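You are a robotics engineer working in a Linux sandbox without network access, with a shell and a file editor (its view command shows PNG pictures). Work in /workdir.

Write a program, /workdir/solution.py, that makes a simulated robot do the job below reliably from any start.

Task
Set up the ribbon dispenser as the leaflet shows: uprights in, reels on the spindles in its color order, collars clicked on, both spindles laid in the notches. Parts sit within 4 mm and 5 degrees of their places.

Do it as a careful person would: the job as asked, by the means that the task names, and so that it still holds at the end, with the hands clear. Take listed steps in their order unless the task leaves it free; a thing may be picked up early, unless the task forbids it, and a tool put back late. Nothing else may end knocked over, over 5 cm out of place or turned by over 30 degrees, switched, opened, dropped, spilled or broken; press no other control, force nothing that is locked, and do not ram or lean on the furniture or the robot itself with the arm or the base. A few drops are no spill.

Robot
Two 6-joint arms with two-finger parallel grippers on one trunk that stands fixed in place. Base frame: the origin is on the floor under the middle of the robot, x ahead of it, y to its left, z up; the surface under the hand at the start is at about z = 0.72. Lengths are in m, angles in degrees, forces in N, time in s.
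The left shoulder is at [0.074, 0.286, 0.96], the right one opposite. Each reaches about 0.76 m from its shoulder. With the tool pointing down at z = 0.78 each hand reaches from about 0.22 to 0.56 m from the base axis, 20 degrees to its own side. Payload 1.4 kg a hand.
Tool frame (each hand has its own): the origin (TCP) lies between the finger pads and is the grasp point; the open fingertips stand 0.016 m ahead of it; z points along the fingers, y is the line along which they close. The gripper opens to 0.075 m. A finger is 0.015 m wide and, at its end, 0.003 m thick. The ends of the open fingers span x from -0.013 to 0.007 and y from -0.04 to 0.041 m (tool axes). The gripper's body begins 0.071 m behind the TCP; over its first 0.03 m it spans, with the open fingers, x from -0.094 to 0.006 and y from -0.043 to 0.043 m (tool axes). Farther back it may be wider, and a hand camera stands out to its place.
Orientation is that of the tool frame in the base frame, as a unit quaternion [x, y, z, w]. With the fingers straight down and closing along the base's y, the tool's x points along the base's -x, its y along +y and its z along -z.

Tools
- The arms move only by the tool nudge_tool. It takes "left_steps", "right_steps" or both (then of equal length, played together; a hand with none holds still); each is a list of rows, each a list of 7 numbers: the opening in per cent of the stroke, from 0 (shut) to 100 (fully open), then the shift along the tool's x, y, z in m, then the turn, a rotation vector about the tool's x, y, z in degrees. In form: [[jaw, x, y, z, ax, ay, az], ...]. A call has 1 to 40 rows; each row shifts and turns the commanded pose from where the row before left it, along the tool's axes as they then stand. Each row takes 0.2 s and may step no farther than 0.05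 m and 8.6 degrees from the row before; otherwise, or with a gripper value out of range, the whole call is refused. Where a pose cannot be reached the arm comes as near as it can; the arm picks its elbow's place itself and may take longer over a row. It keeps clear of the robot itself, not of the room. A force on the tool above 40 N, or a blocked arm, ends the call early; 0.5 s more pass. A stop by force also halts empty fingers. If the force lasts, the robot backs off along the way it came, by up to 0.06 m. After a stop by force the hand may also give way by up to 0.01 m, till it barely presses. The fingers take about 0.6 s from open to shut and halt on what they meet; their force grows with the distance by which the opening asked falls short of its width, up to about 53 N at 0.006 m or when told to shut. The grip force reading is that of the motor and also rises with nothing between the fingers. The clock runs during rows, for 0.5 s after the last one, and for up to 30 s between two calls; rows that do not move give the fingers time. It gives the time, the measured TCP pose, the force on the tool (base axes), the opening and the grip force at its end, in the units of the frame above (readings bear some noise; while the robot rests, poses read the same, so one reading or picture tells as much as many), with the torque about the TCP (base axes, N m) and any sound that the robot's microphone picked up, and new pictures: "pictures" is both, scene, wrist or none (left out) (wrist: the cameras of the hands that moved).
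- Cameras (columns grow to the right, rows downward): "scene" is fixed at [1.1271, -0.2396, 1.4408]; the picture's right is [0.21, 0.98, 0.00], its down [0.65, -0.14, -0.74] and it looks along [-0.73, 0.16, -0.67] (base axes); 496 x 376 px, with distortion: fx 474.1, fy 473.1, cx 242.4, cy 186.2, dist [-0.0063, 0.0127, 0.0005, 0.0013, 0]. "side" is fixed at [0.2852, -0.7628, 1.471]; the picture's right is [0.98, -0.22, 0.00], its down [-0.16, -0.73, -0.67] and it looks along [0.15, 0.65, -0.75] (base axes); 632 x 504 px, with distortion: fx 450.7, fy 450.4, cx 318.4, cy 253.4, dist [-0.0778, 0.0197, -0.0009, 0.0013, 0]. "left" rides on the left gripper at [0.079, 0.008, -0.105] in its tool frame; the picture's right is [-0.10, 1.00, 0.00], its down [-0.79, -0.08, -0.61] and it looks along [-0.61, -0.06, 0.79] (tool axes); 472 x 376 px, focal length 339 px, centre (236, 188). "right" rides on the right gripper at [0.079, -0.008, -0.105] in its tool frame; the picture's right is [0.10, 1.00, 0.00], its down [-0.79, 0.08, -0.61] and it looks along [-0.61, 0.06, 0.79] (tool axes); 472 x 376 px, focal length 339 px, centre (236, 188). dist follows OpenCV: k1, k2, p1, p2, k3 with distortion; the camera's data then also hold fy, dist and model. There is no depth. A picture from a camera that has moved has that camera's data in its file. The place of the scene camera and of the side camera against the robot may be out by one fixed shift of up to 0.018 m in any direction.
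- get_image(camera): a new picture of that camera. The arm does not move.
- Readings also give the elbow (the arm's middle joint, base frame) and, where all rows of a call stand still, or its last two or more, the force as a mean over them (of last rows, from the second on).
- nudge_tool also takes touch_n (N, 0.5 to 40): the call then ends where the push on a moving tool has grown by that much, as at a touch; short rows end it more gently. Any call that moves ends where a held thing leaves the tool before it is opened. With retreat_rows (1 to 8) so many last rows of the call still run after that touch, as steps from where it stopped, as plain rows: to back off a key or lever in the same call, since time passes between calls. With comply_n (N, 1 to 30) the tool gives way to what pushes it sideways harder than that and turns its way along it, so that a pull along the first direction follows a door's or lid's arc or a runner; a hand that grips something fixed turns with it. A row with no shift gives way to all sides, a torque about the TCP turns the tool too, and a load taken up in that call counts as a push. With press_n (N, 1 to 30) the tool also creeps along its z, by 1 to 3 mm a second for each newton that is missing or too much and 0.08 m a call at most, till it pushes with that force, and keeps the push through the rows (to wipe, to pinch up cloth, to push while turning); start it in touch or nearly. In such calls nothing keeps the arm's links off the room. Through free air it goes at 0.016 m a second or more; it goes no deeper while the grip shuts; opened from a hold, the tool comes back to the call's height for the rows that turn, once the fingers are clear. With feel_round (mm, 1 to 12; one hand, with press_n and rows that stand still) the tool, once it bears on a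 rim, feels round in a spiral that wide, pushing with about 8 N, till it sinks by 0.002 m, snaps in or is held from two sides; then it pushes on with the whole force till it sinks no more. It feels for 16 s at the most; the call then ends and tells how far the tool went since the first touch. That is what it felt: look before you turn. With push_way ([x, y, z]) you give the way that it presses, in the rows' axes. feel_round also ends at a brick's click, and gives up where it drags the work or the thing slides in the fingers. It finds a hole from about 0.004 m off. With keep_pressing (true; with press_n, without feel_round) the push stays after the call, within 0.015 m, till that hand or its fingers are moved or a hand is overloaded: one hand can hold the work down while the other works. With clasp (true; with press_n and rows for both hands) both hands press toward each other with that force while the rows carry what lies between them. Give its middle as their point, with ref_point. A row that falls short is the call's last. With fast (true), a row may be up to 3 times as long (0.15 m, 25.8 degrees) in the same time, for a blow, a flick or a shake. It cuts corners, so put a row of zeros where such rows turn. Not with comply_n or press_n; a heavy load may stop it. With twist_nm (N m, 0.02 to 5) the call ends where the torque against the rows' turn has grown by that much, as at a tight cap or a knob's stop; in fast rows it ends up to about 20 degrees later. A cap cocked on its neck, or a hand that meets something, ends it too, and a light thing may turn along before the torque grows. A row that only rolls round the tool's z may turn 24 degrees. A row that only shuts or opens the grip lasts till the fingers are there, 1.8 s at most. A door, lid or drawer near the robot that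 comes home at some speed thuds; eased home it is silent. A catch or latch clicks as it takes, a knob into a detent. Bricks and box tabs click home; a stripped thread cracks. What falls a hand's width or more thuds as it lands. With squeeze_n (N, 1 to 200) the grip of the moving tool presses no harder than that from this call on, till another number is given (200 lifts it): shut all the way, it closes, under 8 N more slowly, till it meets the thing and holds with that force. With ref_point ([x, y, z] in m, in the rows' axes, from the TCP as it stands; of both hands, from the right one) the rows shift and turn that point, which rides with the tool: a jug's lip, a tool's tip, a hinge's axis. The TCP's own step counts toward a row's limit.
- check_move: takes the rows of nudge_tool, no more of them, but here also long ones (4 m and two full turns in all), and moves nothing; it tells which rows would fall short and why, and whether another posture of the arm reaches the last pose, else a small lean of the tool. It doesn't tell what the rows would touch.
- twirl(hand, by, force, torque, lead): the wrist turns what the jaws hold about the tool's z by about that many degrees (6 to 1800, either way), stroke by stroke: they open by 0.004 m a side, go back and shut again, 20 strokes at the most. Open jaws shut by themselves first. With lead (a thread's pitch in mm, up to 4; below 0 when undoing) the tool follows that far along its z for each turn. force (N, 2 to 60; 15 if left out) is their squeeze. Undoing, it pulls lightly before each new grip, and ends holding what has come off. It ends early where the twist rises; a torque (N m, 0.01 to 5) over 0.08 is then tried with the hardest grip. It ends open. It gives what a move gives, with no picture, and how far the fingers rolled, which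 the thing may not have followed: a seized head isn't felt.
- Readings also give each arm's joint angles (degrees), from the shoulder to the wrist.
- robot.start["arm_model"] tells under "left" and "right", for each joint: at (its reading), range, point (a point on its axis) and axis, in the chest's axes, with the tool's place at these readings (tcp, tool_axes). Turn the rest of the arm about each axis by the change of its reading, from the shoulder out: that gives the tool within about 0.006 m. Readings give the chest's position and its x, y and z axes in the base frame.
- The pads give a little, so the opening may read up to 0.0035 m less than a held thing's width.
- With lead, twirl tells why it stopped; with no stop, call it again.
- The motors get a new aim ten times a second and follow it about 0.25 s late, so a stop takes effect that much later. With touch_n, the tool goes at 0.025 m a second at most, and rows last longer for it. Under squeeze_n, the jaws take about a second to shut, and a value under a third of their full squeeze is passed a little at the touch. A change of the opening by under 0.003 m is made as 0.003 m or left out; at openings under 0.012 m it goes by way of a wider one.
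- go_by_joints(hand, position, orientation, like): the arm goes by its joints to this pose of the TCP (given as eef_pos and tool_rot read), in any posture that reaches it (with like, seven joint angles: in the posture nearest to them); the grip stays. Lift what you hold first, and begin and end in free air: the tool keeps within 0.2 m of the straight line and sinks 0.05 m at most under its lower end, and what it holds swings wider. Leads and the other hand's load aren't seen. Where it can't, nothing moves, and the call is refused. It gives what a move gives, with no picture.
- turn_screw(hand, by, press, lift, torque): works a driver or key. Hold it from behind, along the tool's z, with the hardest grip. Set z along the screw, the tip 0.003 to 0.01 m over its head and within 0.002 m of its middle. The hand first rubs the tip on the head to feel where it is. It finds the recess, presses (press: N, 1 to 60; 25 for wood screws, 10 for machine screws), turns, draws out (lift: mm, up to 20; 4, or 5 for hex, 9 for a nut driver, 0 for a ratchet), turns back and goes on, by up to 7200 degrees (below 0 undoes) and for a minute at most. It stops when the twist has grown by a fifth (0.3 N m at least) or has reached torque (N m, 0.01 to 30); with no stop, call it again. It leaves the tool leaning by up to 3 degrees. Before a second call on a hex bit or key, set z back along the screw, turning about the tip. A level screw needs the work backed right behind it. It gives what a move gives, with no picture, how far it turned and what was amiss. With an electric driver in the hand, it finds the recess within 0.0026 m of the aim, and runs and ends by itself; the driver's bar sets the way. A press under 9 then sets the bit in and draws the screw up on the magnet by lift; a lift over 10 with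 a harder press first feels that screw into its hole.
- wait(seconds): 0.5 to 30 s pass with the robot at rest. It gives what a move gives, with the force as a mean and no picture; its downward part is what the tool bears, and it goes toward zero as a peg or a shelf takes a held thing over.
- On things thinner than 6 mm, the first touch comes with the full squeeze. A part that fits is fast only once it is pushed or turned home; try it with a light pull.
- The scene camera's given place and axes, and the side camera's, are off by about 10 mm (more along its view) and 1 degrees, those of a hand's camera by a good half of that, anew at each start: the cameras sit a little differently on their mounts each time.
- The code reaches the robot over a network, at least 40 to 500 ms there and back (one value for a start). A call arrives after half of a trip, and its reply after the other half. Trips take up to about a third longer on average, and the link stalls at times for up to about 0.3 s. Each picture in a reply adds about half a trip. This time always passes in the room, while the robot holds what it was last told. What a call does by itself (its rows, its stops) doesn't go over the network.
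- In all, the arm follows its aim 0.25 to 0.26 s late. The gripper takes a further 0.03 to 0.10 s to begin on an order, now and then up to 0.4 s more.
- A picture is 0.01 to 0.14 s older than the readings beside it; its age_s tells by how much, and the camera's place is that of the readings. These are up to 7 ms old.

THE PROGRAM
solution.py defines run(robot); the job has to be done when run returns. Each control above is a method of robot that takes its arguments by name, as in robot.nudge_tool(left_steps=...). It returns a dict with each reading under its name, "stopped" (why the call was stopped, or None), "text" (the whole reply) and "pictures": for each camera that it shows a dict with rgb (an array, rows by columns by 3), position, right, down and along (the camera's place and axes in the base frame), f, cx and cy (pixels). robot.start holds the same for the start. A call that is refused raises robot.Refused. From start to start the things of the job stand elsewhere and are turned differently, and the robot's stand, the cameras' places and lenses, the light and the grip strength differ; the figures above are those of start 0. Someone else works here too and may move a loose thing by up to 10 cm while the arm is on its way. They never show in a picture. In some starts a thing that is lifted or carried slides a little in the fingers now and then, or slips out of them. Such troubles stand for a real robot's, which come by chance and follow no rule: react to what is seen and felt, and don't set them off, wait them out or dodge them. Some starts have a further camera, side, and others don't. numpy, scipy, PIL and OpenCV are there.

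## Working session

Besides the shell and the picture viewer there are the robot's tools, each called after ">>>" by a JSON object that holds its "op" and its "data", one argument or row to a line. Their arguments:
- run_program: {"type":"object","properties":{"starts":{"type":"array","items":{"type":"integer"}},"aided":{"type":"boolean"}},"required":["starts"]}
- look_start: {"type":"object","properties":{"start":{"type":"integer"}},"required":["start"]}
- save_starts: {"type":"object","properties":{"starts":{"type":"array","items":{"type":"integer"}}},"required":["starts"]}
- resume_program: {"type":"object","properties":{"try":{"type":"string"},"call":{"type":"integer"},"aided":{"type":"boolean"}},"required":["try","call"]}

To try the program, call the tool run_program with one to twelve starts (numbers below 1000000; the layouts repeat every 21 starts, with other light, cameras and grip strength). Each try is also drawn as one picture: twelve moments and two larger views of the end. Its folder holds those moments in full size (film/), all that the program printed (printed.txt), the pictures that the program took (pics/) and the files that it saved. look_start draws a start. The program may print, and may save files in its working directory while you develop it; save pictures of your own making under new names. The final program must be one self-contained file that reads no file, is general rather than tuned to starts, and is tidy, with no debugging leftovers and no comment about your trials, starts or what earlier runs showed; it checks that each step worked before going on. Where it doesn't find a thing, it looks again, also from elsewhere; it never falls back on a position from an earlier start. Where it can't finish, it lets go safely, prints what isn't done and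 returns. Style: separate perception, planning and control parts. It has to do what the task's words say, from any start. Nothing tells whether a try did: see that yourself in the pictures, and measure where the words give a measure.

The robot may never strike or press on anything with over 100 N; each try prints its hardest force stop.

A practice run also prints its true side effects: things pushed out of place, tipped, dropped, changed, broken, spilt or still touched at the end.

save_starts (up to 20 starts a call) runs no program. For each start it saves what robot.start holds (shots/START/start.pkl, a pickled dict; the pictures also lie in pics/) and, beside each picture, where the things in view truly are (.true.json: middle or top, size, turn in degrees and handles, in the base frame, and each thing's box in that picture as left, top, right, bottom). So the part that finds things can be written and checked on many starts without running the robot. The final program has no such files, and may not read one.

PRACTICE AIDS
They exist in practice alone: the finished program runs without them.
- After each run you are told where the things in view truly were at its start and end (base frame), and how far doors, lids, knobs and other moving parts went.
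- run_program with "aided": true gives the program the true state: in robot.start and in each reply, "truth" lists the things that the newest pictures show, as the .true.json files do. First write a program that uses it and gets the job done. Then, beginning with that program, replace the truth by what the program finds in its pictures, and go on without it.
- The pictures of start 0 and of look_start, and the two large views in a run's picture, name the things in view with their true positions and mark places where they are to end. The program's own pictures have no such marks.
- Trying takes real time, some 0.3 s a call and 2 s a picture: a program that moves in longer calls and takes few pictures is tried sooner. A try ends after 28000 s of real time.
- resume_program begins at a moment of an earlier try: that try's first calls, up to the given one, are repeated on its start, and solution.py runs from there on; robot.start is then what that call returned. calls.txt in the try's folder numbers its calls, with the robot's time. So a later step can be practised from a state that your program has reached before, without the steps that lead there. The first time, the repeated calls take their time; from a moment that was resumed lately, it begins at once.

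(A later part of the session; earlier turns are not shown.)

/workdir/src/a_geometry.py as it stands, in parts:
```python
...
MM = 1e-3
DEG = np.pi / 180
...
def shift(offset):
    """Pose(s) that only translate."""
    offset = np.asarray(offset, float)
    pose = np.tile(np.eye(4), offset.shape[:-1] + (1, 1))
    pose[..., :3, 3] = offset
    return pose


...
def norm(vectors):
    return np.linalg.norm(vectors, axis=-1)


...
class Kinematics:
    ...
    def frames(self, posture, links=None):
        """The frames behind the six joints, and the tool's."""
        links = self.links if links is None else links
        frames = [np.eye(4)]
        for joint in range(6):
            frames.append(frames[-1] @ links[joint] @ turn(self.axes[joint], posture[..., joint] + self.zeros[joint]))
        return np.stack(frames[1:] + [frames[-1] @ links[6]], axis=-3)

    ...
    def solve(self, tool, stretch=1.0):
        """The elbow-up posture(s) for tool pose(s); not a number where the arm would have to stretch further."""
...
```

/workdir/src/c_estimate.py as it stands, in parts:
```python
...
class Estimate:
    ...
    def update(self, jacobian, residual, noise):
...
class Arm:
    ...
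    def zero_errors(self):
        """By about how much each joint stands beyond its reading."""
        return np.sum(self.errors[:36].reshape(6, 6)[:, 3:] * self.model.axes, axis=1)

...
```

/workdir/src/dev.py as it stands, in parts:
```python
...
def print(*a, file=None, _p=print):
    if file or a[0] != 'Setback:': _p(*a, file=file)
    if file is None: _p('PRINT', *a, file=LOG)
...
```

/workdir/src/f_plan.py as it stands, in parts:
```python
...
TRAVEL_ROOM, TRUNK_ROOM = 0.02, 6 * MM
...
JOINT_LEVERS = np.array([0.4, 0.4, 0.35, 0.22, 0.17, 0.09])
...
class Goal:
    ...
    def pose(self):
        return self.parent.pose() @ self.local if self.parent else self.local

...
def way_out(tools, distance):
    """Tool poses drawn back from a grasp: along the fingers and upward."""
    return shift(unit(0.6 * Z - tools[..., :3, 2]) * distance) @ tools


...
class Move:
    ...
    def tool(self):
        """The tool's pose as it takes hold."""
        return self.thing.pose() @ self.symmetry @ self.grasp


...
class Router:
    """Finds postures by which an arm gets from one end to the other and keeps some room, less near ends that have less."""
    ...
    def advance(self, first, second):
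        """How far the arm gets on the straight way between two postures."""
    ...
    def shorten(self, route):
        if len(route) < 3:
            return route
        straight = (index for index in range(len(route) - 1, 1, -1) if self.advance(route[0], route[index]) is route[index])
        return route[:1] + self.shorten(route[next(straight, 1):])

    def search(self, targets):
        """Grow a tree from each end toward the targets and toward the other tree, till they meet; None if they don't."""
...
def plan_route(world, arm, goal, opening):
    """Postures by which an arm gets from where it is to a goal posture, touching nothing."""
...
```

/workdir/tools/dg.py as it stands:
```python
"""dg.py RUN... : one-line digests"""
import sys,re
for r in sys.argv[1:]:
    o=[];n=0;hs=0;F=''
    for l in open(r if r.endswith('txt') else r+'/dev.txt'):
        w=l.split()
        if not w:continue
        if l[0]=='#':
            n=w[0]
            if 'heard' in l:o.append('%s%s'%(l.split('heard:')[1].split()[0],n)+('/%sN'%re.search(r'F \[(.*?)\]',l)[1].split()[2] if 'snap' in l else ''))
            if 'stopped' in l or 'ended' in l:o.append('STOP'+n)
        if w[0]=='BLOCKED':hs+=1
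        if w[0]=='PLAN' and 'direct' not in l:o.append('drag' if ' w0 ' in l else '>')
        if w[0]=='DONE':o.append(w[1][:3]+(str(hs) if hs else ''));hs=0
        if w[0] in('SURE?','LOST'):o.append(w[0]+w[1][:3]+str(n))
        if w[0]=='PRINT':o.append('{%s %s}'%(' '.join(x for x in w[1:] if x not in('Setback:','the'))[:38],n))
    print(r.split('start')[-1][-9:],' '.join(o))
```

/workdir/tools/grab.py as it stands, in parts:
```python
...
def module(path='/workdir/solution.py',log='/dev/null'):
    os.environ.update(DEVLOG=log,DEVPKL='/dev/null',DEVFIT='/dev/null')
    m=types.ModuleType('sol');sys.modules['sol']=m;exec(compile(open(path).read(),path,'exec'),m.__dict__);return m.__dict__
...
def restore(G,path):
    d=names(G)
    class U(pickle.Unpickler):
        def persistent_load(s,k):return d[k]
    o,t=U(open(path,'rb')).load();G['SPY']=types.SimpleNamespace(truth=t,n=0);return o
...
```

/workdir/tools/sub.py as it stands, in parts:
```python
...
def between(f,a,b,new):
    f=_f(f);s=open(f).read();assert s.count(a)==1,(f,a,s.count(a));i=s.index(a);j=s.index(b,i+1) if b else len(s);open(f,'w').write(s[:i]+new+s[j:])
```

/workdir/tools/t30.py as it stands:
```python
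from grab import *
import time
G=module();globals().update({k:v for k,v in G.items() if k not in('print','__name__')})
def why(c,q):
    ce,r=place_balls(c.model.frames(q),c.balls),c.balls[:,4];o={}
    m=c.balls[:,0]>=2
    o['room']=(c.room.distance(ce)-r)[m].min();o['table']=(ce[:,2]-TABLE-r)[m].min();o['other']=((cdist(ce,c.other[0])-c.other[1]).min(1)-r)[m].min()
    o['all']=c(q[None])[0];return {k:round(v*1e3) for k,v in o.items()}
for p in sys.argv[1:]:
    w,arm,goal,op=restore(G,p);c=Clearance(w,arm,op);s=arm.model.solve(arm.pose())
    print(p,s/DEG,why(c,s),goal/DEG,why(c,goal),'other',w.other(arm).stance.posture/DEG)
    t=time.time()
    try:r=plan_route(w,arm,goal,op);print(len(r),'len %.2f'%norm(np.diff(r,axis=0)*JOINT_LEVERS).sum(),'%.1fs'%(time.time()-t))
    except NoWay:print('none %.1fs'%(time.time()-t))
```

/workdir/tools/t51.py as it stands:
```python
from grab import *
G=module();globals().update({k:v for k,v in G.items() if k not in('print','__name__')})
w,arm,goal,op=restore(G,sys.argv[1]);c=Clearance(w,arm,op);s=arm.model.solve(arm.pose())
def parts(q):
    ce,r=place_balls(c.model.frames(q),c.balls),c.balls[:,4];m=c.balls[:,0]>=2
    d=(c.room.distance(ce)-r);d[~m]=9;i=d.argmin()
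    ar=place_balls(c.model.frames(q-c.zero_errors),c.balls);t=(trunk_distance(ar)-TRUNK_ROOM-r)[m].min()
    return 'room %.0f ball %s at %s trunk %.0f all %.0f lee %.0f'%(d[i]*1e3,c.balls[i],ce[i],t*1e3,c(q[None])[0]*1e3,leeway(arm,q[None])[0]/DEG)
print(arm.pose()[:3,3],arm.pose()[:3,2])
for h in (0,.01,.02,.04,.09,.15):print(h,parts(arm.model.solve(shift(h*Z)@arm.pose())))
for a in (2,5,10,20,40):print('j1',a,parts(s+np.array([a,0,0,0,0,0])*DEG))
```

```bash
cd /workdir && cat src/b_kit.py | sed -n 1,250p
```

```text
# ======================================================================================================================
# Models: the kit
# ======================================================================================================================

# The leaflet's colour order, from each spindle's head to its collar: first the back spindle, then the front one.
COLOUR_ORDER = (("orange", "yellow", "green", "teal", "blue"), ("red", "pink", "white", "purple", "black"))
# The colour of each reel's label, relative to that of its card rim.
LABEL_TINTS = {"red": (0.75, 0.27, 0.31), "pink": (1.01, 0.74, 0.93), "white": (1.07, 1.1, 1.18),
               "purple": (0.56, 0.39, 0.8), "black": (0.22, 0.22, 0.23), "orange": (0.94, 0.6, 0.31),
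               "yellow": (1.04, 0.97, 0.41), "green": (0.28, 0.55, 0.36), "teal": (0.28, 0.68, 0.76),
               "blue": (0.27, 0.39, 0.78)}
# The tones of the parts and ribbons against the table's: the logarithms of brightness, red over green and green over
# blue, each with its spread.
TONES = {"table": ((0, 0, 0), (0.35, 0.045, 0.06)), "base": ((-0.04, 0.17, 0.22), (0.3, 0.06, 0.08)),
         "stand": ((-0.45, -0.21, -0.3), (0.35, 0.06, 0.08)), "collar": ((0, 0.05, 0.52), (0.6, 0.07, 0.16)),
         "upright": ((0.7, -0.12, -0.14), (0.25, 0.05, 0.06)), "spindle": ((0.25, -0.14, -0.18), (0.4, 0.05, 0.07)),
         "red": ((-0.6, 1.1, -0.16), (0.45, 0.35, 0.12)), "pink": ((0.1, 0.34, -0.28), (0.4, 0.1, 0.08)),
         "white": ((0.25, -0.09, -0.11), (0.4, 0.03, 0.04)), "purple": ((-0.5, 0.34, -0.8), (0.45, 0.14, 0.25)),
         "black": ((-1.3, -0.02, -0.06), (0.5, 0.06, 0.09)), "orange": ((-0.3, 0.47, 0.7), (0.45, 0.13, 0.27)),
         "yellow": ((0, 0.05, 1.0), (0.45, 0.06, 0.32)), "green": ((-0.65, -0.7, 0.42), (0.5, 0.25, 0.18)),
         "teal": ((-0.45, -0.9, -0.15), (0.5, 0.33, 0.07)), "blue": ((-0.55, -0.4, -0.76), (0.5, 0.18, 0.2))}

BASE_LENGTH, BASE_WIDTH, BASE_HEIGHT = 0.22, 0.16, 0.022
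SLOT_OFFSET, SLOT_LENGTH, SLOT_WIDTH = 0.0835, 0.101, 0.0106
UPRIGHT_LENGTH, UPRIGHT_THICKNESS, UPRIGHT_HEIGHT = 0.13, 0.01, 0.078
TENON_LENGTH, TENON_HEIGHT = 0.1, 0.016
NOTCH_OFFSET, NOTCH_WIDTH, NOTCH_DEPTH, NOTCH_MOUTH, NOTCH_FLARE = 0.038, 0.0104, 0.023, 0.0183, 0.008
RACK_LENGTH, RACK_WIDTH, RACK_PITCH, RACK_FLOOR, RACK_HEIGHT = 0.09, 0.08, 0.044, 0.006, 0.02
STAND_SIDE, STAND_HEIGHT, STAND_BORE = 0.07, 0.0265, 0.0055
REEL_RADIUS, REEL_HEIGHT, REEL_BORE, LABEL_INNER, LABEL_OUTER = 0.029, 0.026, 0.0076, 0.013, 0.025
COLLAR_RADIUS, COLLAR_HEIGHT, COLLAR_BORE = 0.0157, 0.012, 0.0055
SPINDLE_LENGTH, STUB_LENGTH, HEAD_HEIGHT, ROD_LENGTH = 0.189, 0.0193, 0.008, 0.134
PIN_RADIUS, HEAD_RADIUS, ROD_RADIUS = 0.004, 0.016, 0.005
ROD_START = STUB_LENGTH + HEAD_HEIGHT
ROD_END = ROD_START + ROD_LENGTH
RIBBON_RADIUS = 0.027
LEAFLET_WIDTH, LEAFLET_SLOPE = 0.42, np.tan(70 * DEG)
SPINDLE_SLANT = np.arctan((HEAD_RADIUS - PIN_RADIUS) / (SPINDLE_LENGTH - PIN_RADIUS - ROD_START))
EDGE_STEP = 3.5 * MM
SPINS, HALF_TURNS = turn(Z, degrees_from(0, 345, 15)), turn(Z, [0, np.pi])


def box(low, high):
    """A convex solid as rows of outward normal and offset; all solids have fourteen rows."""
    faces = np.c_[np.r_[np.eye(3), -np.eye(3)], np.r_[-np.array(high), low]]
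    return np.resize(faces, (14, 4))


def drum(radius, bottom, top):
    angles = np.arange(12) * np.pi / 6
    wall = np.c_[np.cos(angles), np.sin(angles), np.zeros(12), np.full(12, -0.966 * radius)]
    return np.r_[wall, [[0, 0, 1, -top], [0, 0, -1, bottom]]]


def distance_from(solids, points):
    """About how far points are from the nearest of some solids; below zero inside it."""
    beyond = points @ solids[..., :3].reshape(-1, 3).T + solids[..., 3].ravel()
    return beyond.reshape(points.shape[:-1] + solids.shape[:2]).max(axis=-1).min(axis=-1)


def line_edge(start, end, brighter=(0, 0, 0)):
    """Samples of a straight edge: rows of point, piece of the edge and way to its brighter side (zero if unknown)."""
    start, end = np.array(start, float), np.array(end, float)
    count = max(1, int(norm(end - start) / EDGE_STEP))
    piece = (end - start) / count
    return np.c_[start + (np.arange(count)[:, None] + 0.5) * piece, np.tile(np.r_[piece, brighter], (count, 1))]


def round_edge(radius, height, brighter_outside=0):
    count = max(14, int(2 * np.pi * radius / EDGE_STEP))
    outward = turn(Z, np.arange(count) * 2 * np.pi / count)[:, :3, 0]
    return np.c_[outward * radius + height * Z, np.cross(Z, outward) * 2 * np.pi * radius / count,
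                 outward * brighter_outside]


def square_edge(middle, length, width, brighter_outside=0):
    corners = np.array(middle) + np.array([[1, -1, 0], [1, 1, 0], [-1, 1, 0], [-1, -1, 0]]) * [length / 2, width / 2, 0]
    return np.concatenate([line_edge(a, b, unit(np.cross(b - a, Z)) * brighter_outside)
                           for a, b in zip(corners, np.roll(corners, -1, axis=0))])


def pinch(height, pitch, depth):
    """A grasp in a part's frame. The point `depth` ahead of the TCP lies on the part's axis at the given height, the
    fingers close along y, and they point `pitch` away from straight down."""
    return shift(height * Z) @ turn(Y, np.pi - pitch) @ shift(-depth * Z)


def low_grasps(depth, pitches=np.r_[degrees_from(-80, 0, 10), degrees_from(8, 72, 4)]):
    """Grasps that keep the fingertips just off the surface under a part."""
    return np.array([pinch(3 * MM + (FINGER_TIP - depth) * np.cos(pitch) + 7 * MM * abs(np.sin(pitch)), pitch, depth)
                     for pitch in pitches])


# The drawback of a grip that may use up the margins of room and reach.
LAST_RESORT = 5.0


class Grip:
    """How a part is held: how wide it is between the fingers, how hard it is squeezed, the grasps to choose from, and
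    how far the fingers may open. A grip with a drawback is taken only where the others are poor."""

    def __init__(self, width, squeeze, grasps, widest=STROKE, drawback=0.0):
        self.width, self.squeeze, self.grasps, self.widest, self.drawback = width, squeeze, np.array(grasps), widest, drawback

    def opening(self, gap):
        return min(self.widest, self.width + 2 * gap)


class Shape:
    """A kind of part, with its origin under its middle and z up. Drums (radius, bottom, top) lie on the z axis;
    symmetries are the motions that leave it looking the same."""

    def __init__(self, kind, edges, boxes=(), drums=(), grips=(), symmetries=(np.eye(4),)):
        self.kind, self.drums, self.grips, self.symmetries = kind, drums, grips, np.array(symmetries)
        self.fixed_edges = np.concatenate(edges)
        self.solids = np.array([box(*corners) for corners in boxes] + [drum(*sizes) for sizes in drums])
        points = np.concatenate([self.fixed_edges] + [self.flanks(eye) for eye in (X, Y)])[:, :3]
        points = points[np.argsort(-norm(points[:, :2]), kind="stable")]
        self.skin = points[np.unique(np.round(points / 0.014), axis=0, return_index=True)[1]]
        self.middle = (points.min(axis=0) + points.max(axis=0)) / 2 * Z
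        self.radius = norm(points - self.middle).max()

    def flanks(self, eye):
        """The outline of the drums' walls as seen from a point."""
        edges = [np.zeros((0, 9))]
        for radius, bottom, top in self.drums:
            grazing = np.arccos(min(1.0, radius / (norm(eye[:2]) + 1e-9)))
            for foot in radius * turn(Z, np.arctan2(eye[1], eye[0]) + np.array([-grazing, grazing]))[:, :3, 0]:
                edges.append(line_edge(foot + bottom * Z, foot + top * Z))
        return np.concatenate(edges)

    def edges(self, eye):
        return np.r_[self.fixed_edges, self.flanks(eye)]


def base_shape():
    top = BASE_HEIGHT * Z
    edges = [square_edge(top, BASE_LENGTH, BASE_WIDTH), square_edge(0 * Z, BASE_LENGTH, BASE_WIDTH)[::4]]
    edges += [square_edge(top + sign * SLOT_OFFSET * X, SLOT_WIDTH, SLOT_LENGTH, 1) for sign in (-1, 1)]
    half = np.array([BASE_LENGTH, BASE_WIDTH, 0]) / 2
    return Shape("base", edges, boxes=[(-half, half + top)])


def stand_shape():
    top = STAND_HEIGHT * Z
    half = np.array([STAND_SIDE, STAND_SIDE, 0]) / 2
    edges = [square_edge(top, STAND_SIDE, STAND_SIDE), square_edge(0 * Z, STAND_SIDE, STAND_SIDE)[::2],
             round_edge(STAND_BORE, STAND_HEIGHT, 1)]
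    edges += [line_edge(half * [a, b, 0], half * [a, b, 0] + top) for a in (-1, 1) for b in (-1, 1)]
    return Shape("stand", edges, boxes=[(-half, half + top)])


def upright_shape():
    end, top, side, floor = UPRIGHT_LENGTH / 2, UPRIGHT_HEIGHT, UPRIGHT_THICKNESS / 2, UPRIGHT_HEIGHT - NOTCH_DEPTH
    inner, outer = NOTCH_OFFSET - NOTCH_WIDTH / 2, NOTCH_OFFSET + NOTCH_WIDTH / 2
    inner_lip, outer_lip = NOTCH_OFFSET - NOTCH_MOUTH / 2, NOTCH_OFFSET + NOTCH_MOUTH / 2
    half = [(TENON_LENGTH / 2, 0), (TENON_LENGTH / 2, TENON_HEIGHT), (end, TENON_HEIGHT), (end, top), (outer_lip, top),
            (outer, top - NOTCH_FLARE), (outer, floor), (inner, floor), (inner, top - NOTCH_FLARE), (inner_lip, top)]
    profile = np.array([[x, 0, z] for x, z in half] + [[-x, 0, z] for x, z in half[::-1]])
    edges = [line_edge(a + y * Y, b + y * Y) for a, b in zip(profile, np.roll(profile, -1, axis=0)) for y in (-side, side)]
    edges += [line_edge(corner - side * Y, corner + side * Y) for corner in profile if corner[2] == top]
    spans = [(-TENON_LENGTH / 2, TENON_LENGTH / 2, 0, floor), (-end, end, TENON_HEIGHT, floor),
             (-end, -outer_lip, TENON_HEIGHT, top), (-inner_lip, inner_lip, TENON_HEIGHT, top),
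             (outer_lip, end, TENON_HEIGHT, top)]
    by_faces = Grip(UPRIGHT_THICKNESS, 200, [pinch(top - 0.018, pitch, 0) for pitch in degrees_from(-70, 70, 10)])
    by_end = Grip(UPRIGHT_THICKNESS, 200, [shift(-0.054 * X) @ pinch(floor + 0.008, pitch, 0)
                                           for pitch in degrees_from(40, 80, 5)], drawback=1.5)
    by_notches = Grip(2 * inner, 200, shift(floor * Z) @ turn(Z, np.pi / 2) @ low_grasps(13 * MM, degrees_from(-90, 90, 10)),
                      2 * inner + 7 * MM, 1.0)
    boxes = [((a, -side, c), (b, side, d)) for a, b, c, d in spans]
    return Shape("upright", edges, boxes, (), [by_faces, by_end, by_notches], HALF_TURNS)


def disc_symmetries(height):
    return np.r_[SPINS, shift(height * Z) @ turn(X, np.pi) @ SPINS]


def reel_shape(label_shows):
    rings = [(REEL_BORE, 1), (REEL_RADIUS, -1)] + [(LABEL_INNER, -1), (LABEL_OUTER, 1)] * label_shows
    edges = [round_edge(radius, top * REEL_HEIGHT, top * side) for radius, side in rings for top in (0, 1)]
    card = 1.5 * MM
    drums = [(REEL_RADIUS, 0, card), (RIBBON_RADIUS, 0, REEL_HEIGHT), (REEL_RADIUS, REEL_HEIGHT - card, REEL_HEIGHT)]
    return Shape("reel", edges, (), drums, [Grip(2 * REEL_RADIUS, 25, low_grasps(2 * MM))], disc_symmetries(REEL_HEIGHT))


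def collar_shape():
    edges = [round_edge(radius, height) for radius in (COLLAR_BORE, COLLAR_RADIUS) for height in (0, COLLAR_HEIGHT)]
    grip = Grip(2 * COLLAR_RADIUS, 200, low_grasps(9 * MM))
    return Shape("collar", edges, (), [(COLLAR_RADIUS, 0, COLLAR_HEIGHT)], [grip], disc_symmetries(COLLAR_HEIGHT))


def spindle_shape():
    edges = [round_edge(HEAD_RADIUS, STUB_LENGTH), round_edge(HEAD_RADIUS, ROD_START), round_edge(PIN_RADIUS, 0),
             round_edge(PIN_RADIUS / 2, SPINDLE_LENGTH - 0.5 * MM)]
    drums = [(PIN_RADIUS, 0, STUB_LENGTH), (HEAD_RADIUS, STUB_LENGTH, ROD_START), (ROD_RADIUS, ROD_START, ROD_END),
             (PIN_RADIUS, ROD_END, SPINDLE_LENGTH - 3 * MM)]
    grasps = []
    for height in (0.05, 0.07, 0.085, 0.1, 0.115, 0.13):
        room = HEAD_RADIUS - (height - ROD_START) * np.sin(SPINDLE_SLANT) - 2 * MM
        for pitch in np.r_[degrees_from(-140, -40, 10), degrees_from(40, 140, 10)]:
            overshoot = (room - 5 * MM * abs(np.cos(pitch))) / abs(np.sin(pitch))
            grasps.append(pinch(height, pitch, FINGER_TIP - overshoot))
    across = pinch(STUB_LENGTH + HEAD_HEIGHT / 2, np.pi / 2, FINGER_TIP + ROD_RADIUS + 1 * MM) @ turn(Z, np.pi / 2)
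    nips = [turn(Z, spin) @ pinch(height, sign * pitch, FINGER_TIP - 6 * MM) for height in (0.055, 0.068, 0.082, 0.096)
            for sign in (1, -1) for pitch in degrees_from(60, 120, 10) for spin in degrees_from(0, 10, 5)]
    by_rod, by_head = Grip(2 * ROD_RADIUS, 200, grasps), Grip(HEAD_HEIGHT, 200, across @ HALF_TURNS, drawback=3.0)
    by_tips = Grip(2 * ROD_RADIUS, 200, nips, 2 * ROD_RADIUS + 8 * MM, LAST_RESORT)
    return Shape("spindle", edges, (), drums, [by_rod, by_head, by_tips], SPINS)


def hook_grip(shape):
    """The shut fingertips set in the mouth of a disc's bore, to drag it."""
    return Grip(0.0, 200, [pinch(2 * shape.middle[2] - 2 * MM, pitch, FINGER_TIP - 2 * MM) @ turn(Z, roll)
                           for pitch in degrees_from(25, 65, 8) for roll in degrees_from(-110, 110, 22)], 0.0)


def push_grip():
    """A fingertip set on a collar on each side of the spindle's pin."""
    grasps = []
    for pitch in degrees_from(0, 45, 5):
        tool = pinch(0, pitch, 0)
        low, high = sorted(transform(tool, FINGER_OUTLINE[3:5] * [1, 0, 1]), key=lambda corner: corner[2])
        grasps.append(shift(COLLAR_HEIGHT * Z - low - (high - low) * [0.3, 0.3, 0]) @ tool)
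    return Grip(2 * PIN_RADIUS, 200, grasps, 2 * PIN_RADIUS + 6 * MM)


def rack_shape():
    half = np.array([RACK_LENGTH, RACK_WIDTH, 0]) / 2
    return Shape("rack", [square_edge(RACK_HEIGHT * Z, RACK_LENGTH, RACK_WIDTH)], boxes=[(-half, half + RACK_HEIGHT * Z)])


BASE, STAND, UPRIGHT, COLLAR, SPINDLE = base_shape(), stand_shape(), upright_shape(), collar_shape(), spindle_shape()
REEL, WHITE_REEL, RACK = reel_shape(True), reel_shape(False), rack_shape()
IN_STAND = shift((STAND_HEIGHT - STUB_LENGTH) * Z)
ON_ITS_SIDE = turn(Y, np.pi / 2 + SPINDLE_SLANT) @ shift(-SPINDLE.middle)
ON_ITS_SIDE[2, 3] += HEAD_RADIUS * np.cos(SPINDLE_SLANT) - (SPINDLE.middle[2] - ROD_START) * np.sin(SPINDLE_SLANT)
# The ways in which parts are laid out on the table: the pose, the height of the outline as seen from above, the turns
# to try, and how sure the pose is once that outline has been found.
RESTS = {"base": (np.eye(4), BASE_HEIGHT, degrees_from(-180, -3, 3), spread([2, 2, 0.1], [0.05, 0.05, 2])),
         "stand": (np.eye(4), STAND_HEIGHT, degrees_from(0, 85, 5), spread([3, 3, 0.1], [0.05, 0.05, 4])),
         "reel": (np.eye(4), REEL_HEIGHT, [0.0], spread([4, 4, 0.1], 0.1)),
         "collar": (np.eye(4), COLLAR_HEIGHT, [0.0], spread([2, 2, 0.1], 0.1)),
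         "upright": (shift(RACK_FLOOR * Z), RACK_FLOOR + UPRIGHT_HEIGHT, degrees_from(0, 177, 3),
                     spread([3, 3, 0.2], [0.7, 0.2, 2])),
         "spindle": (ON_ITS_SIDE, 0.012, degrees_from(0, 357, 3), spread([4, 2, 5], [2, 3, 0]))}
# A full spindle is carried by its middle reel.
FULL_SPINDLE_GRIP = Grip(2 * REEL_RADIUS, 35, [pinch(ROD_START + 2.5 * REEL_HEIGHT, sign * pitch, 2 * MM)
                                               for sign in (1, -1) for pitch in degrees_from(40, 140, 10)])
```

```bash
cd /workdir && cat >> tools/t51.py <<'E'
print('---')
for h in (.22,.28,.34):
    q=arm.model.solve(shift(h*Z)@arm.pose());print(h,q/DEG,parts(q))
R=Router(c,np.array([s,goal]),0.006)
for h in (.04,.09,.15,.22,.34):
    q=arm.model.solve(shift(h*Z)@arm.pose());e=R.advance(s,q);print(h,e is q,(arm.model.tool(e)-arm.pose())[2,3],parts(e))
for f in np.linspace(0,1,11):
    print(f,parts(q+(goal-q)*f))
E
python3 tools/t51.py /tmp/g/nw114.pkl | sed -n '/---/,$p'
```

```text
---
0.22 [-38.8  -5.2 105.9  60.5  75.5 -36.3] room 45 ball [ 6. -0. -0.  0.  0.] at [ 0.3 -0.5  1. ] trunk 160 all 25 lee 28
0.28 [-38.8  -3.   90.   74.2  75.5 -36.3] room 56 ball [ 6. -0. -0.  0.  0.] at [ 0.3 -0.5  1. ] trunk 191 all 25 lee 14
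0.34 [-38.8   2.9  69.1  89.2  75.5 -36.3] room 102 ball [ 6. -0. -0.  0.  0.] at [ 0.3 -0.5  1.1] trunk 201 all 25 lee -1
0.04 False 0.004342250465263597 room 6 ball [ 3.  -0.1  0.   0.1  0. ] at [ 0.3 -0.5  1. ] trunk 16 all 6 lee 25
0.09 False -1.1102230246251565e-16 room 6 ball [ 3.  -0.1  0.   0.1  0. ] at [ 0.3 -0.5  1. ] trunk 15 all 6 lee 24
0.15 False -1.1102230246251565e-16 room 6 ball [ 3.  -0.1  0.   0.1  0. ] at [ 0.3 -0.5  1. ] trunk 15 all 6 lee 24
0.22 False -1.1102230246251565e-16 room 6 ball [ 3.  -0.1  0.   0.1  0. ] at [ 0.3 -0.5  1. ] trunk 15 all 6 lee 24
0.34 False -1.1102230246251565e-16 room 6 ball [ 3.  -0.1  0.   0.1  0. ] at [ 0.3 -0.5  1. ] trunk 15 all 6 lee 24
0.0 room 102 ball [ 6. -0. -0.  0.  0.] at [ 0.3 -0.5  1.1] trunk 201 all 25 lee -1
0.1 room 59 ball [ 6. -0. -0.  0.  0.] at [ 0.4 -0.5  1.1] trunk 215 all 25 lee 7
0.2 room 26 ball [ 6. -0. -0.  0.  0.] at [ 0.4 -0.4  1. ] trunk 226 all 25 lee 15
0.30000000000000004 room 4 ball [ 6.  0. -0.  0.  0.] at [ 0.4 -0.4  1. ] trunk 233 all 4 lee 23
0.4 room 37 ball [ 6. -0. -0. -0.  0.] at [ 0.4 -0.4  1. ] trunk 237 all 25 lee 31
0.5 room 65 ball [ 6.   0.1 -0.  -0.1  0. ] at [ 0.3 -0.3  1. ] trunk 225 all 25 lee 39
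0.6000000000000001 room 108 ball [ 6.   0.1 -0.  -0.1  0. ] at [ 0.4 -0.3  1. ] trunk 208 all 25 lee 47
0.7000000000000001 room 156 ball [ 6.   0.1 -0.  -0.1  0. ] at [ 0.3 -0.2  0.9] trunk 185 all 25 lee 55
0.8 room 204 ball [ 6.   0.1 -0.  -0.1  0. ] at [ 0.3 -0.2  0.9] trunk 156 all 16 lee 61
0.9 room 249 ball [ 6.   0.1 -0.  -0.1  0. ] at [ 0.3 -0.2  0.9] trunk 122 all 25 lee 56
1.0 room 291 ball [ 6.   0.1 -0.  -0.1  0. ] at [ 0.3 -0.1  0.8] trunk 86 all 24 lee 52
```

```bash
cd /workdir && ./ed <<'E'
sub('f',"for height in (0.04, 0.09, 0.15, 0.22, 0.34)]","for height in (0.04, 0.09, 0.15, 0.22, 0.3)]")
sub('f','''    """Finds postures by which an arm gets from one end to the other and keeps some room, less near ends that have less."""

    def __init__(self, clearance, ends, room):
        self.clearance, self.ends, self.room, self.end_room = clearance, ends, room, clearance(ends) - 1.5 * MM
''','''    """Finds postures by which an arm gets from one end to the other and keeps some room. Near an end that has less, it
    keeps a share of what that end has."""

    def __init__(self, clearance, ends, room, share):
        self.clearance, self.ends, self.room = clearance, ends, room
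        self.end_room = np.minimum(clearance(ends) - 1.5 * MM, share * clearance(ends))
''')
sub('f','''    for room, count in ((TRAVEL_ROOM, 40), (0.013, 80), (0.006, 150)):
        route = Router(clearance, ends, room).search(targets[:count])''','''    for room, share, count in ((TRAVEL_ROOM, 1.0, 40), (0.013, 1.0, 80), (0.01, 0.5, 80), (0.006, 0.4, 150)):
        route = Router(clearance, ends, room, share).search(targets[:count])''')
E
python3 tools/t30.py /tmp/g/nw*.pkl | grep -v pkl; cat src/dev.py; cat s; cat tools/d.sh
```

```text
2516 solution.py
none 5.4s
2 len 0.06 0.0s
5 len 0.96 0.7s
5 len 1.30 3.6s
3 len 0.63 4.3s
2 len 0.51 0.0s
none 4.9s


# ---- dev hooks ----
import pickle, time, traceback, os
np.set_printoptions(precision=1, suppress=True, linewidth=200)
LOG = open(os.environ.get('DEVLOG', 'dev.txt'), 'w', buffering=1)
def log(*a): print(*a, file=LOG)
class Spy:
    def __init__(s, robot):
        s.r = robot; s.start = robot.start; s.Refused = robot.Refused; s.n = 0; s.truth = robot.start.get('truth'); s.t0 = time.time(); s.spent = 0
        s.f = open(os.environ.get('DEVPKL', 'calls.pkl'), 'wb'); s.dump('start', {}, robot.start)
    def dump(s, name, k, r):
        r = dict(r); r['pictures'] = {c: dict(p, rgb=cv2.imencode('.png', p['rgb'], [cv2.IMWRITE_PNG_COMPRESSION, 1])[1]) for c, p in (r.get('pictures') or {}).items()}
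        pickle.dump((name, k, r), s.f); s.f.flush()
    def __getattr__(s, name):
        def call(**k):
            t = time.time(); r = getattr(s.r, name)(**k); s.spent += time.time() - t; s.n += 1; s.dump(name, k, r); s.truth = r.get('truth', s.truth)
            h = k.get('hand') or ('left' if 'left_steps' in k else 'right')
            if 'clock' in r:
                known = ('left', 'right', 'chest', 'clock', 'truth')
                extra = [l for l in r['text'].split('\n') if l and not l.startswith(known)]
                log('#%d' % s.n, 't%.0f' % r['clock'], h[0], name[:2], len(k.get(h + '_steps', ())), np.array(r[h + '_eef_pos']) * 1e3, 'F', np.array(r[h + '_ft_force']), 'w%.1f' % (r[h + '_width'] * 1e3), 'g%.0f' % r[h + '_grip_force'], 'PIC' if r.get('pictures') else '', *[e[:200] for e in extra])
            else: log('#%d' % s.n, name, k)
            return r
        return call
SPY = None
def wrap(cls, name, after=None, before=None):
    f = getattr(cls, name) if cls else globals()[name]
    def g(*a, **k):
        if before: before(*a, **k)
        t = time.time(); r = f(*a, **k)
        if after: after(r, time.time() - t, *a, **k)
        return r
    if cls: setattr(cls, name, g)
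    else: globals()[name] = g
FITS = []; OVER = open(os.environ.get('DEVFIT', 'fits.pkl'), 'wb')
wrap(World, 'fit', lambda r, dt, *a: FITS.append(r[0]))
TR = []
wrap(None, 'trace_spindle', lambda r, dt, *a: TR.append(r[1]))
wrap(Overview, 'evidence', lambda r, dt, o, t: log('  EVID', t.name, t.middle() * 1e3, '%.2f' % r, true_error(t)))
wrap(Lookout, 'make_sure_of', None, lambda l, t: log('SURE?', t.name, t.misses, t.confirmed))
wrap(Thing, 'lose', None, lambda t: log('LOST', t.name))
wrap(Worker, 'bring', lambda r, dt, w, t, g=None: log('DONE', t.name, g and twist_between(g.seat @ shift(t.shape.middle), t.local @ shift(t.shape.middle)) / spread(1, 1)))
def true_error(thing):
    c = [t for t in SPY.truth or [] if t['name'].endswith(thing.shape.kind)]
    if not c: return ''
    t = min(c, key=lambda t: norm(t['centre'] - thing.middle())); d = (thing.middle() - t['centre']) * 1e3
    return 'err%s tilt%d/%.0f' % (d, t['tilt'], angle_between(thing.pose()[:3, 2], Z) / DEG) if norm(d) < 40 else ''
def _tb(w, view, thing, *a): FITS.clear(); TR.clear(); thing._was = thing.middle(), thing.pose()
def _ta(r, dt, w, view, thing, slacks=()):
    if r is None: return
    if TR: return log('    trace', thing.name, r, *['%.2f' % (t or 0) for t in TR], 'moved', (thing.middle() - thing._was[0]) * 1e3, true_error(thing))
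    f = max(FITS, key=lambda f: f.share)
    pickle.dump((getattr(view, 'n', -1), getattr(view, 'cam', ''), thing.name, r, f.pixels), OVER); OVER.flush()
    mv = (thing.middle() - thing._was[0]) * 1e3
    if len(slacks) != 1 or not r or norm(mv) > 2: log('    see', thing.name, r, ' '.join('%.2f(%.1f)' % (f.share, f.surprise()) for f in FITS), 'n%d' % f.amount, 'moved', mv, '%.1fd' % (angle_between(thing.pose()[:3, 2], thing._was[1][:3, 2]) / DEG), true_error(thing))
wrap(World, 'track', _ta, _tb)
def _rd(r, dt, w, reply):
    for v, c in zip(r, reply.get('pictures') or {}): v.n, v.cam = SPY.n, c
wrap(World, 'read', _rd)
def pitch_of(g): return np.arctan2(g[0, 2], -g[2, 2]) / DEG
wrap(None, 'plan_move', lambda m, dt, w, thing, goal, *a: log('  PLAN', m.thing.name, 'w%.0f' % (m.grip.width * 1e3), 'at', m.thing.middle() * 1e3, '%.2f' % m.score, '%.1fs' % dt, *((m.arm.hand, 'pitch %.0f' % pitch_of(m.grasp), 'h%.0f' % (m.grasp[2, 3] * 1e3), 'direct' if m.goal is goal else m.goal.pose()[:3, 3] * 1e3) if m.arm else ())))
wrap(None, 'plan_route', lambda r, dt, *a: log('  route', len(r), '%.1fs' % dt, r[-1] / DEG) if dt > 1 or len(r) > 4 else 0)
wrap(Hand, 'learn', None, lambda h, tool, p: log('      lack', (transform(tool, p) - transform(h.arm.pose(), p)) * 1e3))
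def print(*a, file=None, _p=print):
    if file or a[0] != 'Setback:': _p(*a, file=file)
    if file is None: _p('PRINT', *a, file=LOG)
_run = globals().get('run')
def run(robot):
    global SPY
    SPY = Spy(robot)
    try: (globals().get('main') or _run)(SPY)
    except Exception: log("\n".join(l for l in traceback.format_exc().splitlines()[-16:] if "^^" not in l)); print('CRASH', traceback.format_exc().splitlines()[-1])
    log('END calls', SPY.n, 'real %.0f' % (time.time() - SPY.t0), 'in calls %.0f' % SPY.spent)
wrap(Worker, 'lower', lambda r, dt, w, t, g, tool, floor: log('  BLOCKED') if not r and floor > -0.03 else 0)
wrap(Goal, 'height_of', lambda r, dt, g, t: log('  HEIGHT', t.name, (transform(t.pose(), g.lead) - transform(g.pose(), g.lead) - g.entry * Z) * 1e3))
#!/bin/bash
# s START A B [grep -v pattern]  (latest run of that start)
d=$(ls -d /workdir/runs/*_start$1 | tail -1)
awk -v a="#$2" -v b="#$3" '$1==a{p=1} $1==b{p=0} p' $d/dev.txt | grep -Ev "${4:-lack|see .* True|EVID|route}" | sed -E 's/ +/ /g; s/\[ /[/g; s/ \]/]/g; s/ nu / /; s/ t[0-9]+ / /; s/moved \[-?0\. -?0\. -?0\.\] 0.0d//; s/tilt0\/0//; s/\. / /g; s/\.\]/]/g; /^#/s/([0-9])\.[0-9]/\1/g; s/ reel//; s/ stops so far: [0-9]+//; s/; the commanded pose is now the measured one//; s/ g0//; s/ F / F/' | cut -c1-170 | awk '/HEIGHT/{sub(/.*\[/,"[");printf " H%s",$0;next}{printf "\n%s",$0}'
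python3 /workdir/tools/dg.py "$@" | sed -E 's/ (ora|yel|gre|tea|blu|red|pin|whi|pur|bla)\b/./g; s/\{The dispenser is set up. /OK/; s/is not where it was/gone/g; s/is not between fingers/nogrip/g; s/ arm finds no free way/ noway/g; s/\{A collar took[^}]*\}/noclick/g'
```

```bash
cd /workdir && sed -i 's/goal\]),0.006)/goal]),0.006,0.4)/' tools/t51.py && python3 tools/t51.py /tmp/g/nw114.pkl | sed -n '/---/,$p' | sed -n 5,9p; cat >> tools/t51.py <<'E'
print('===')
q=arm.model.solve(shift(0.15*Z)@arm.pose())
for f in np.linspace(0,1,8):print(f,parts(s+(q-s)*f))
E
python3 tools/t51.py /tmp/g/nw114.pkl | sed -n '/===/,$p'
```

```text
0.04 True 0.04000000000000015 room 7 ball [ 3.  -0.1  0.   0.1  0. ] at [ 0.3 -0.5  1. ] trunk 28 all 7 lee 27
0.09 False 0.010563848568351353 room 5 ball [ 3.  -0.1  0.   0.1  0. ] at [ 0.3 -0.5  1. ] trunk 17 all 5 lee 25
0.15 False 0.005237965709351644 room 5 ball [ 3.  -0.1  0.   0.1  0. ] at [ 0.3 -0.5  1. ] trunk 17 all 5 lee 25
0.22 False -1.1102230246251565e-16 room 6 ball [ 3.  -0.1  0.   0.1  0. ] at [ 0.3 -0.5  1. ] trunk 15 all 6 lee 24
0.34 False -1.1102230246251565e-16 room 6 ball [ 3.  -0.1  0.   0.1  0. ] at [ 0.3 -0.5  1. ] trunk 15 all 6 lee 24
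===
0.0 room 6 ball [ 3.  -0.1  0.   0.1  0. ] at [ 0.3 -0.5  1. ] trunk 15 all 6 lee 24
0.14285714285714285 room 2 ball [ 3.  -0.1  0.   0.1  0. ] at [ 0.3 -0.5  1. ] trunk 22 all 2 lee 27
0.2857142857142857 room -0 ball [ 3.  -0.1  0.   0.1  0. ] at [ 0.3 -0.5  1. ] trunk 35 all -0 lee 30
0.42857142857142855 room 3 ball [ 6.  -0.1  0.  -0.1  0. ] at [ 0.4 -0.4  0.9] trunk 50 all 3 lee 32
0.5714285714285714 room 3 ball [ 6.  -0.1  0.  -0.1  0. ] at [ 0.4 -0.4  0.9] trunk 67 all 3 lee 35
0.7142857142857142 room 4 ball [ 6.  -0.1  0.  -0.1  0. ] at [ 0.4 -0.4  1. ] trunk 85 all 4 lee 38
0.8571428571428571 room 8 ball [ 6.  -0.1  0.  -0.1  0. ] at [ 0.4 -0.4  1. ] trunk 104 all 8 lee 41
1.0 room 14 ball [ 6.  -0.1  0.  -0.1  0. ] at [ 0.3 -0.4  1. ] trunk 119 all 14 lee 44
```

```bash
cd /workdir && cat >> tools/t51.py <<'E'
print('+++')
p=s
for h in (0.04,0.09,0.15,0.22,0.3):
    q=arm.model.solve(shift(h*Z)@arm.pose());e=R.advance(p,q);f=arm.model.frames(q);print(h,e is q,parts(e),'%.3f'%((f[4,:3,3]-arm.model.root)@f[0,:3,0]));p=q
p=s
for h in (0.04,0.1):
    q=arm.model.solve(way_out(arm.pose(),h));e=R.advance(p,q);f=arm.model.frames(q);print(h,e is q,parts(e),'%.3f'%((f[4,:3,3]-arm.model.root)@f[0,:3,0]));p=q
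print((arm.stance.posture+arm.zero_errors())/DEG)
E
python3 tools/t51.py /tmp/g/nw114.pkl | sed -n '/+++/,$p'
```

```text
+++
0.04 True room 7 ball [ 3.  -0.1  0.   0.1  0. ] at [ 0.3 -0.5  1. ] trunk 28 all 7 lee 27 0.272
0.09 True room 12 ball [ 6.  -0.1  0.  -0.1  0. ] at [ 0.3 -0.4  1. ] trunk 68 all 12 lee 34 0.272
0.15 True room 14 ball [ 6.  -0.1  0.  -0.1  0. ] at [ 0.3 -0.4  1. ] trunk 119 all 14 lee 44 0.272
0.22 True room 45 ball [ 6. -0. -0.  0.  0.] at [ 0.3 -0.5  1. ] trunk 160 all 25 lee 28 0.272
0.3 True room 69 ball [ 6. -0. -0.  0.  0.] at [ 0.3 -0.5  1.1] trunk 193 all 25 lee 9 0.272
0.04 True room 18 ball [ 3.  -0.1  0.   0.1  0. ] at [ 0.3 -0.5  1. ] trunk 27 all 18 lee 26 0.264
0.1 True room 38 ball [ 6.  -0.1  0.  -0.1  0. ] at [ 0.3 -0.4  1. ] trunk 74 all 25 lee 31 0.252
[-38.6  15.1 140.8   5.4  75.8 -36.5]
```

```bash
cd /workdir && cat > tools/t52.py <<'E'
from grab import *
G=module();globals().update({k:v for k,v in G.items() if k not in('print','__name__')})
w,arm,goal,op=restore(G,sys.argv[1])
g=Router.grow;n=[0]
def grow(s,tree,t):
    r=g(s,tree,t)
    if s.room<0.007:
        n[0]+=1
        if n[0]<50 and tree[0][0] is not None and np.allclose(tree[0][0],s.ends[0]):print(n[0],len(r),(arm.model.tool(t)[:3,3]*1e3).round(),'->',(arm.model.tool(r[-1])[:3,3]*1e3).round(),r[-1] is t)
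    return r
Router.grow=grow
try:plan_route(w,arm,goal,op)
except NoWay:print('none')
E
python3 tools/t52.py /tmp/g/nw114.pkl | cat
```

```text
1 2 [359. -21. 771.] -> [ 298. -470.  776.] False
4 2 [359. -21. 771.] -> [ 298. -470.  776.] False
5 2 [ 298. -470.  816.] -> [ 298. -470.  816.] True
8 2 [368. -37. 771.] -> [ 298. -470.  776.] False
9 2 [359. -21. 811.] -> [ 298. -470.  776.] False
12 2 [359. -21. 811.] -> [ 298. -470.  776.] False
13 3 [ 298. -470.  866.] -> [ 298. -470.  866.] True
16 3 [ 396. -341.  838.] -> [ 298. -470.  816.] False
17 4 [359. -21. 861.] -> [ 298. -470.  866.] False
20 4 [359. -21. 861.] -> [ 298. -470.  866.] False
21 4 [ 298. -470.  926.] -> [ 298. -470.  926.] True
24 3 [ 396. -341.  838.] -> [ 298. -470.  816.] False
25 5 [359. -21. 921.] -> [ 298. -470.  926.] False
28 5 [359. -21. 921.] -> [ 298. -470.  926.] False
29 5 [ 298. -470.  996.] -> [ 298. -470.  996.] True
32 3 [ 396. -341.  838.] -> [ 298. -470.  816.] False
33 6 [359. -21. 991.] -> [ 332. -438.  997.] False
36 7 [359. -21. 991.] -> [ 332. -438.  997.] False
37 7 [ 298. -470. 1076.] -> [ 298. -470. 1076.] True
40 3 [ 396. -341.  838.] -> [ 298. -470.  816.] False
41 7 [ 359.  -21. 1071.] -> [ 332. -438.  997.] False
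44 7 [ 359.  -21. 1071.] -> [ 332. -438.  997.] False
45 3 [ 288. -470.  815.] -> [ 288. -470.  815.] True
48 3 [ 396. -341.  838.] -> [ 298. -470.  816.] False
49 7 [352. -28. 809.] -> [ 332. -438.  997.] False
none
```

```bash
cd /workdir && ./ed <<'E'
between('f','    def grow(self, tree, target):','    def shorten(','''    def grow(self, tree, target):
        """Add a branch toward a posture to a tree, which is a list of ways from its root; returns that way. It starts at
        the nearest tip, unless only the highest one leads all the way."""
        nearest = min(tree, key=lambda way: norm((way[-1] - target) * JOINT_LEVERS))
        highest = tree[self.clearance.model.tool(np.array([way[-1] for way in tree]))[:, 2, 3].argmax()]
        tree.append(nearest + [self.advance(nearest[-1], target)])
        if tree[-1][-1] is not target and highest is not nearest and self.advance(highest[-1], target) is target:
            tree.append(highest + [target])
        return tree[-1]

''')
sub('f',"(0.013, 1.0, 80), (0.01, 0.5, 80), (0.006, 0.4, 150))","(0.013, 1.0, 80), (0.006, 0.5, 150))")
E
sed -n '/def grow/,/def search/p' src/f_plan.py | tail -12; python3 tools/t30.py /tmp/g/nw*.pkl | grep -v pkl
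```

```text
2520 solution.py
        tree.append(nearest + [self.advance(nearest[-1], target)])
        if tree[-1][-1] is not target and highest is not nearest and self.advance(highest[-1], target) is target:
            tree.append(highest + [target])
        return tree[-1]

    def shorten(self, route):
        if len(route) < 3:
            return route
        straight = (index for index in range(len(route) - 1, 1, -1) if self.advance(route[0], route[index]) is route[index])
        return route[:1] + self.shorten(route[next(straight, 1):])

    def search(self, targets):
6 len 1.32 0.9s
2 len 0.06 0.0s
5 len 0.98 1.3s
4 len 1.36 1.4s
4 len 0.62 5.4s
2 len 0.51 0.1s
6 len 1.28 0.9s
```

```bash
cd /workdir && grep -n "PLAN collar\|PRINT" runs/020_start110/dev.txt | cut -c1-160; grep -h "PLAN .* w0 " /tmp/fk/dev*.txt | cut -c1-140; ls /tmp/fk | head -30 | tr '\n' ' '
```

```text
137:  PLAN collar w0 at [ 704.3 -113.7  726. ] -0.29 3.3s right pitch 49 h19 [ 691.3 -121.2  720. ]
143:PRINT Setback: the collar is not where it was
162:  PLAN collar w0 at [703.6 -37.7 726. ] -0.56 9.6s right pitch 49 h19 [677.7 -22.7 720. ]
186:  PLAN collar w0 at [701.6 -37.1 726. ] -0.48 5.8s right pitch 49 h19 [687.1 -33.3 720. ]
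207:  PLAN collar w0 at [701.1 -37.1 726. ] -0.44 8.1s right pitch 49 h19 [686.6 -33.2 720. ]
226:  PLAN collar w0 at [698.7 -37.9 726. ] -0.41 7.3s right pitch 49 h19 [684.2 -34.  720. ]
245:  PLAN collar w31 at [684.7 -43.1 726. ] -0.63 0.2s right pitch 48 h19 [320.  -0. 720.]
1064:  PLAN collar w31 at [402.1 193.6 726. ] -0.00 0.4s left pitch 16 h21 direct
1172:  PLAN collar w31 at [319.4   1.5 726.1] -0.05 0.4s left pitch 28 h21 direct
1584:PRINT The dispenser is set up.
  PLAN red reel w0 at [203.6 101.2 733. ] -0.25 7.0s right pitch 25 h37 [203.6 116.2 720. ]
  PLAN red reel w0 at [203.6 116.2 733. ] -0.24 4.3s right pitch 25 h37 [214.2 126.8 720. ]
  PLAN collar w0 at [713.9   2.1 726. ] -2.48 7.1s right pitch 49 h19 [660.9 -50.9 720. ]
  PLAN orange reel w0 at [738.2 -79.6 733. ] -2.51 3.4s right pitch 57 h32 [ 699.4 -224.5  720. ]
  PLAN pink reel w0 at [ 777.6 -205.4  733. ] -1.44 5.4s right pitch 57 h32 [ 672.6 -205.4  720. ]
  PLAN black reel w0 at [ 737.7 -290.3  732.9] -0.59 4.3s right pitch 49 h33 [ 708.7 -282.5  719.9]
  PLAN purple reel w0 at [ 775.1 -265.3  733. ] -1.35 3.8s right pitch 57 h32 [ 730.2 -265.3  720. ]
  PLAN red reel w0 at [669.9  58.3 732.9] -0.23 4.7s left pitch 41 h35 [656.9  65.8 719.9]
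  PLAN collar w0 at [ 701.9 -113.8  726. ] -0.27 2.9s right pitch 49 h19 [698.  -99.4 720. ]
calls.pkl dev.txt dev42.txt dev43.txt dev44.txt dev45.txt dev46.txt dev48.txt dev49.txt dev50.txt dev51.txt dev52.txt dev53.txt dev54.txt dev55.txt dev56.txt dev57.txt dev58.txt dev59.txt dev60.txt dev61.txt dev62.txt dev89.txt fits.pkl 
```

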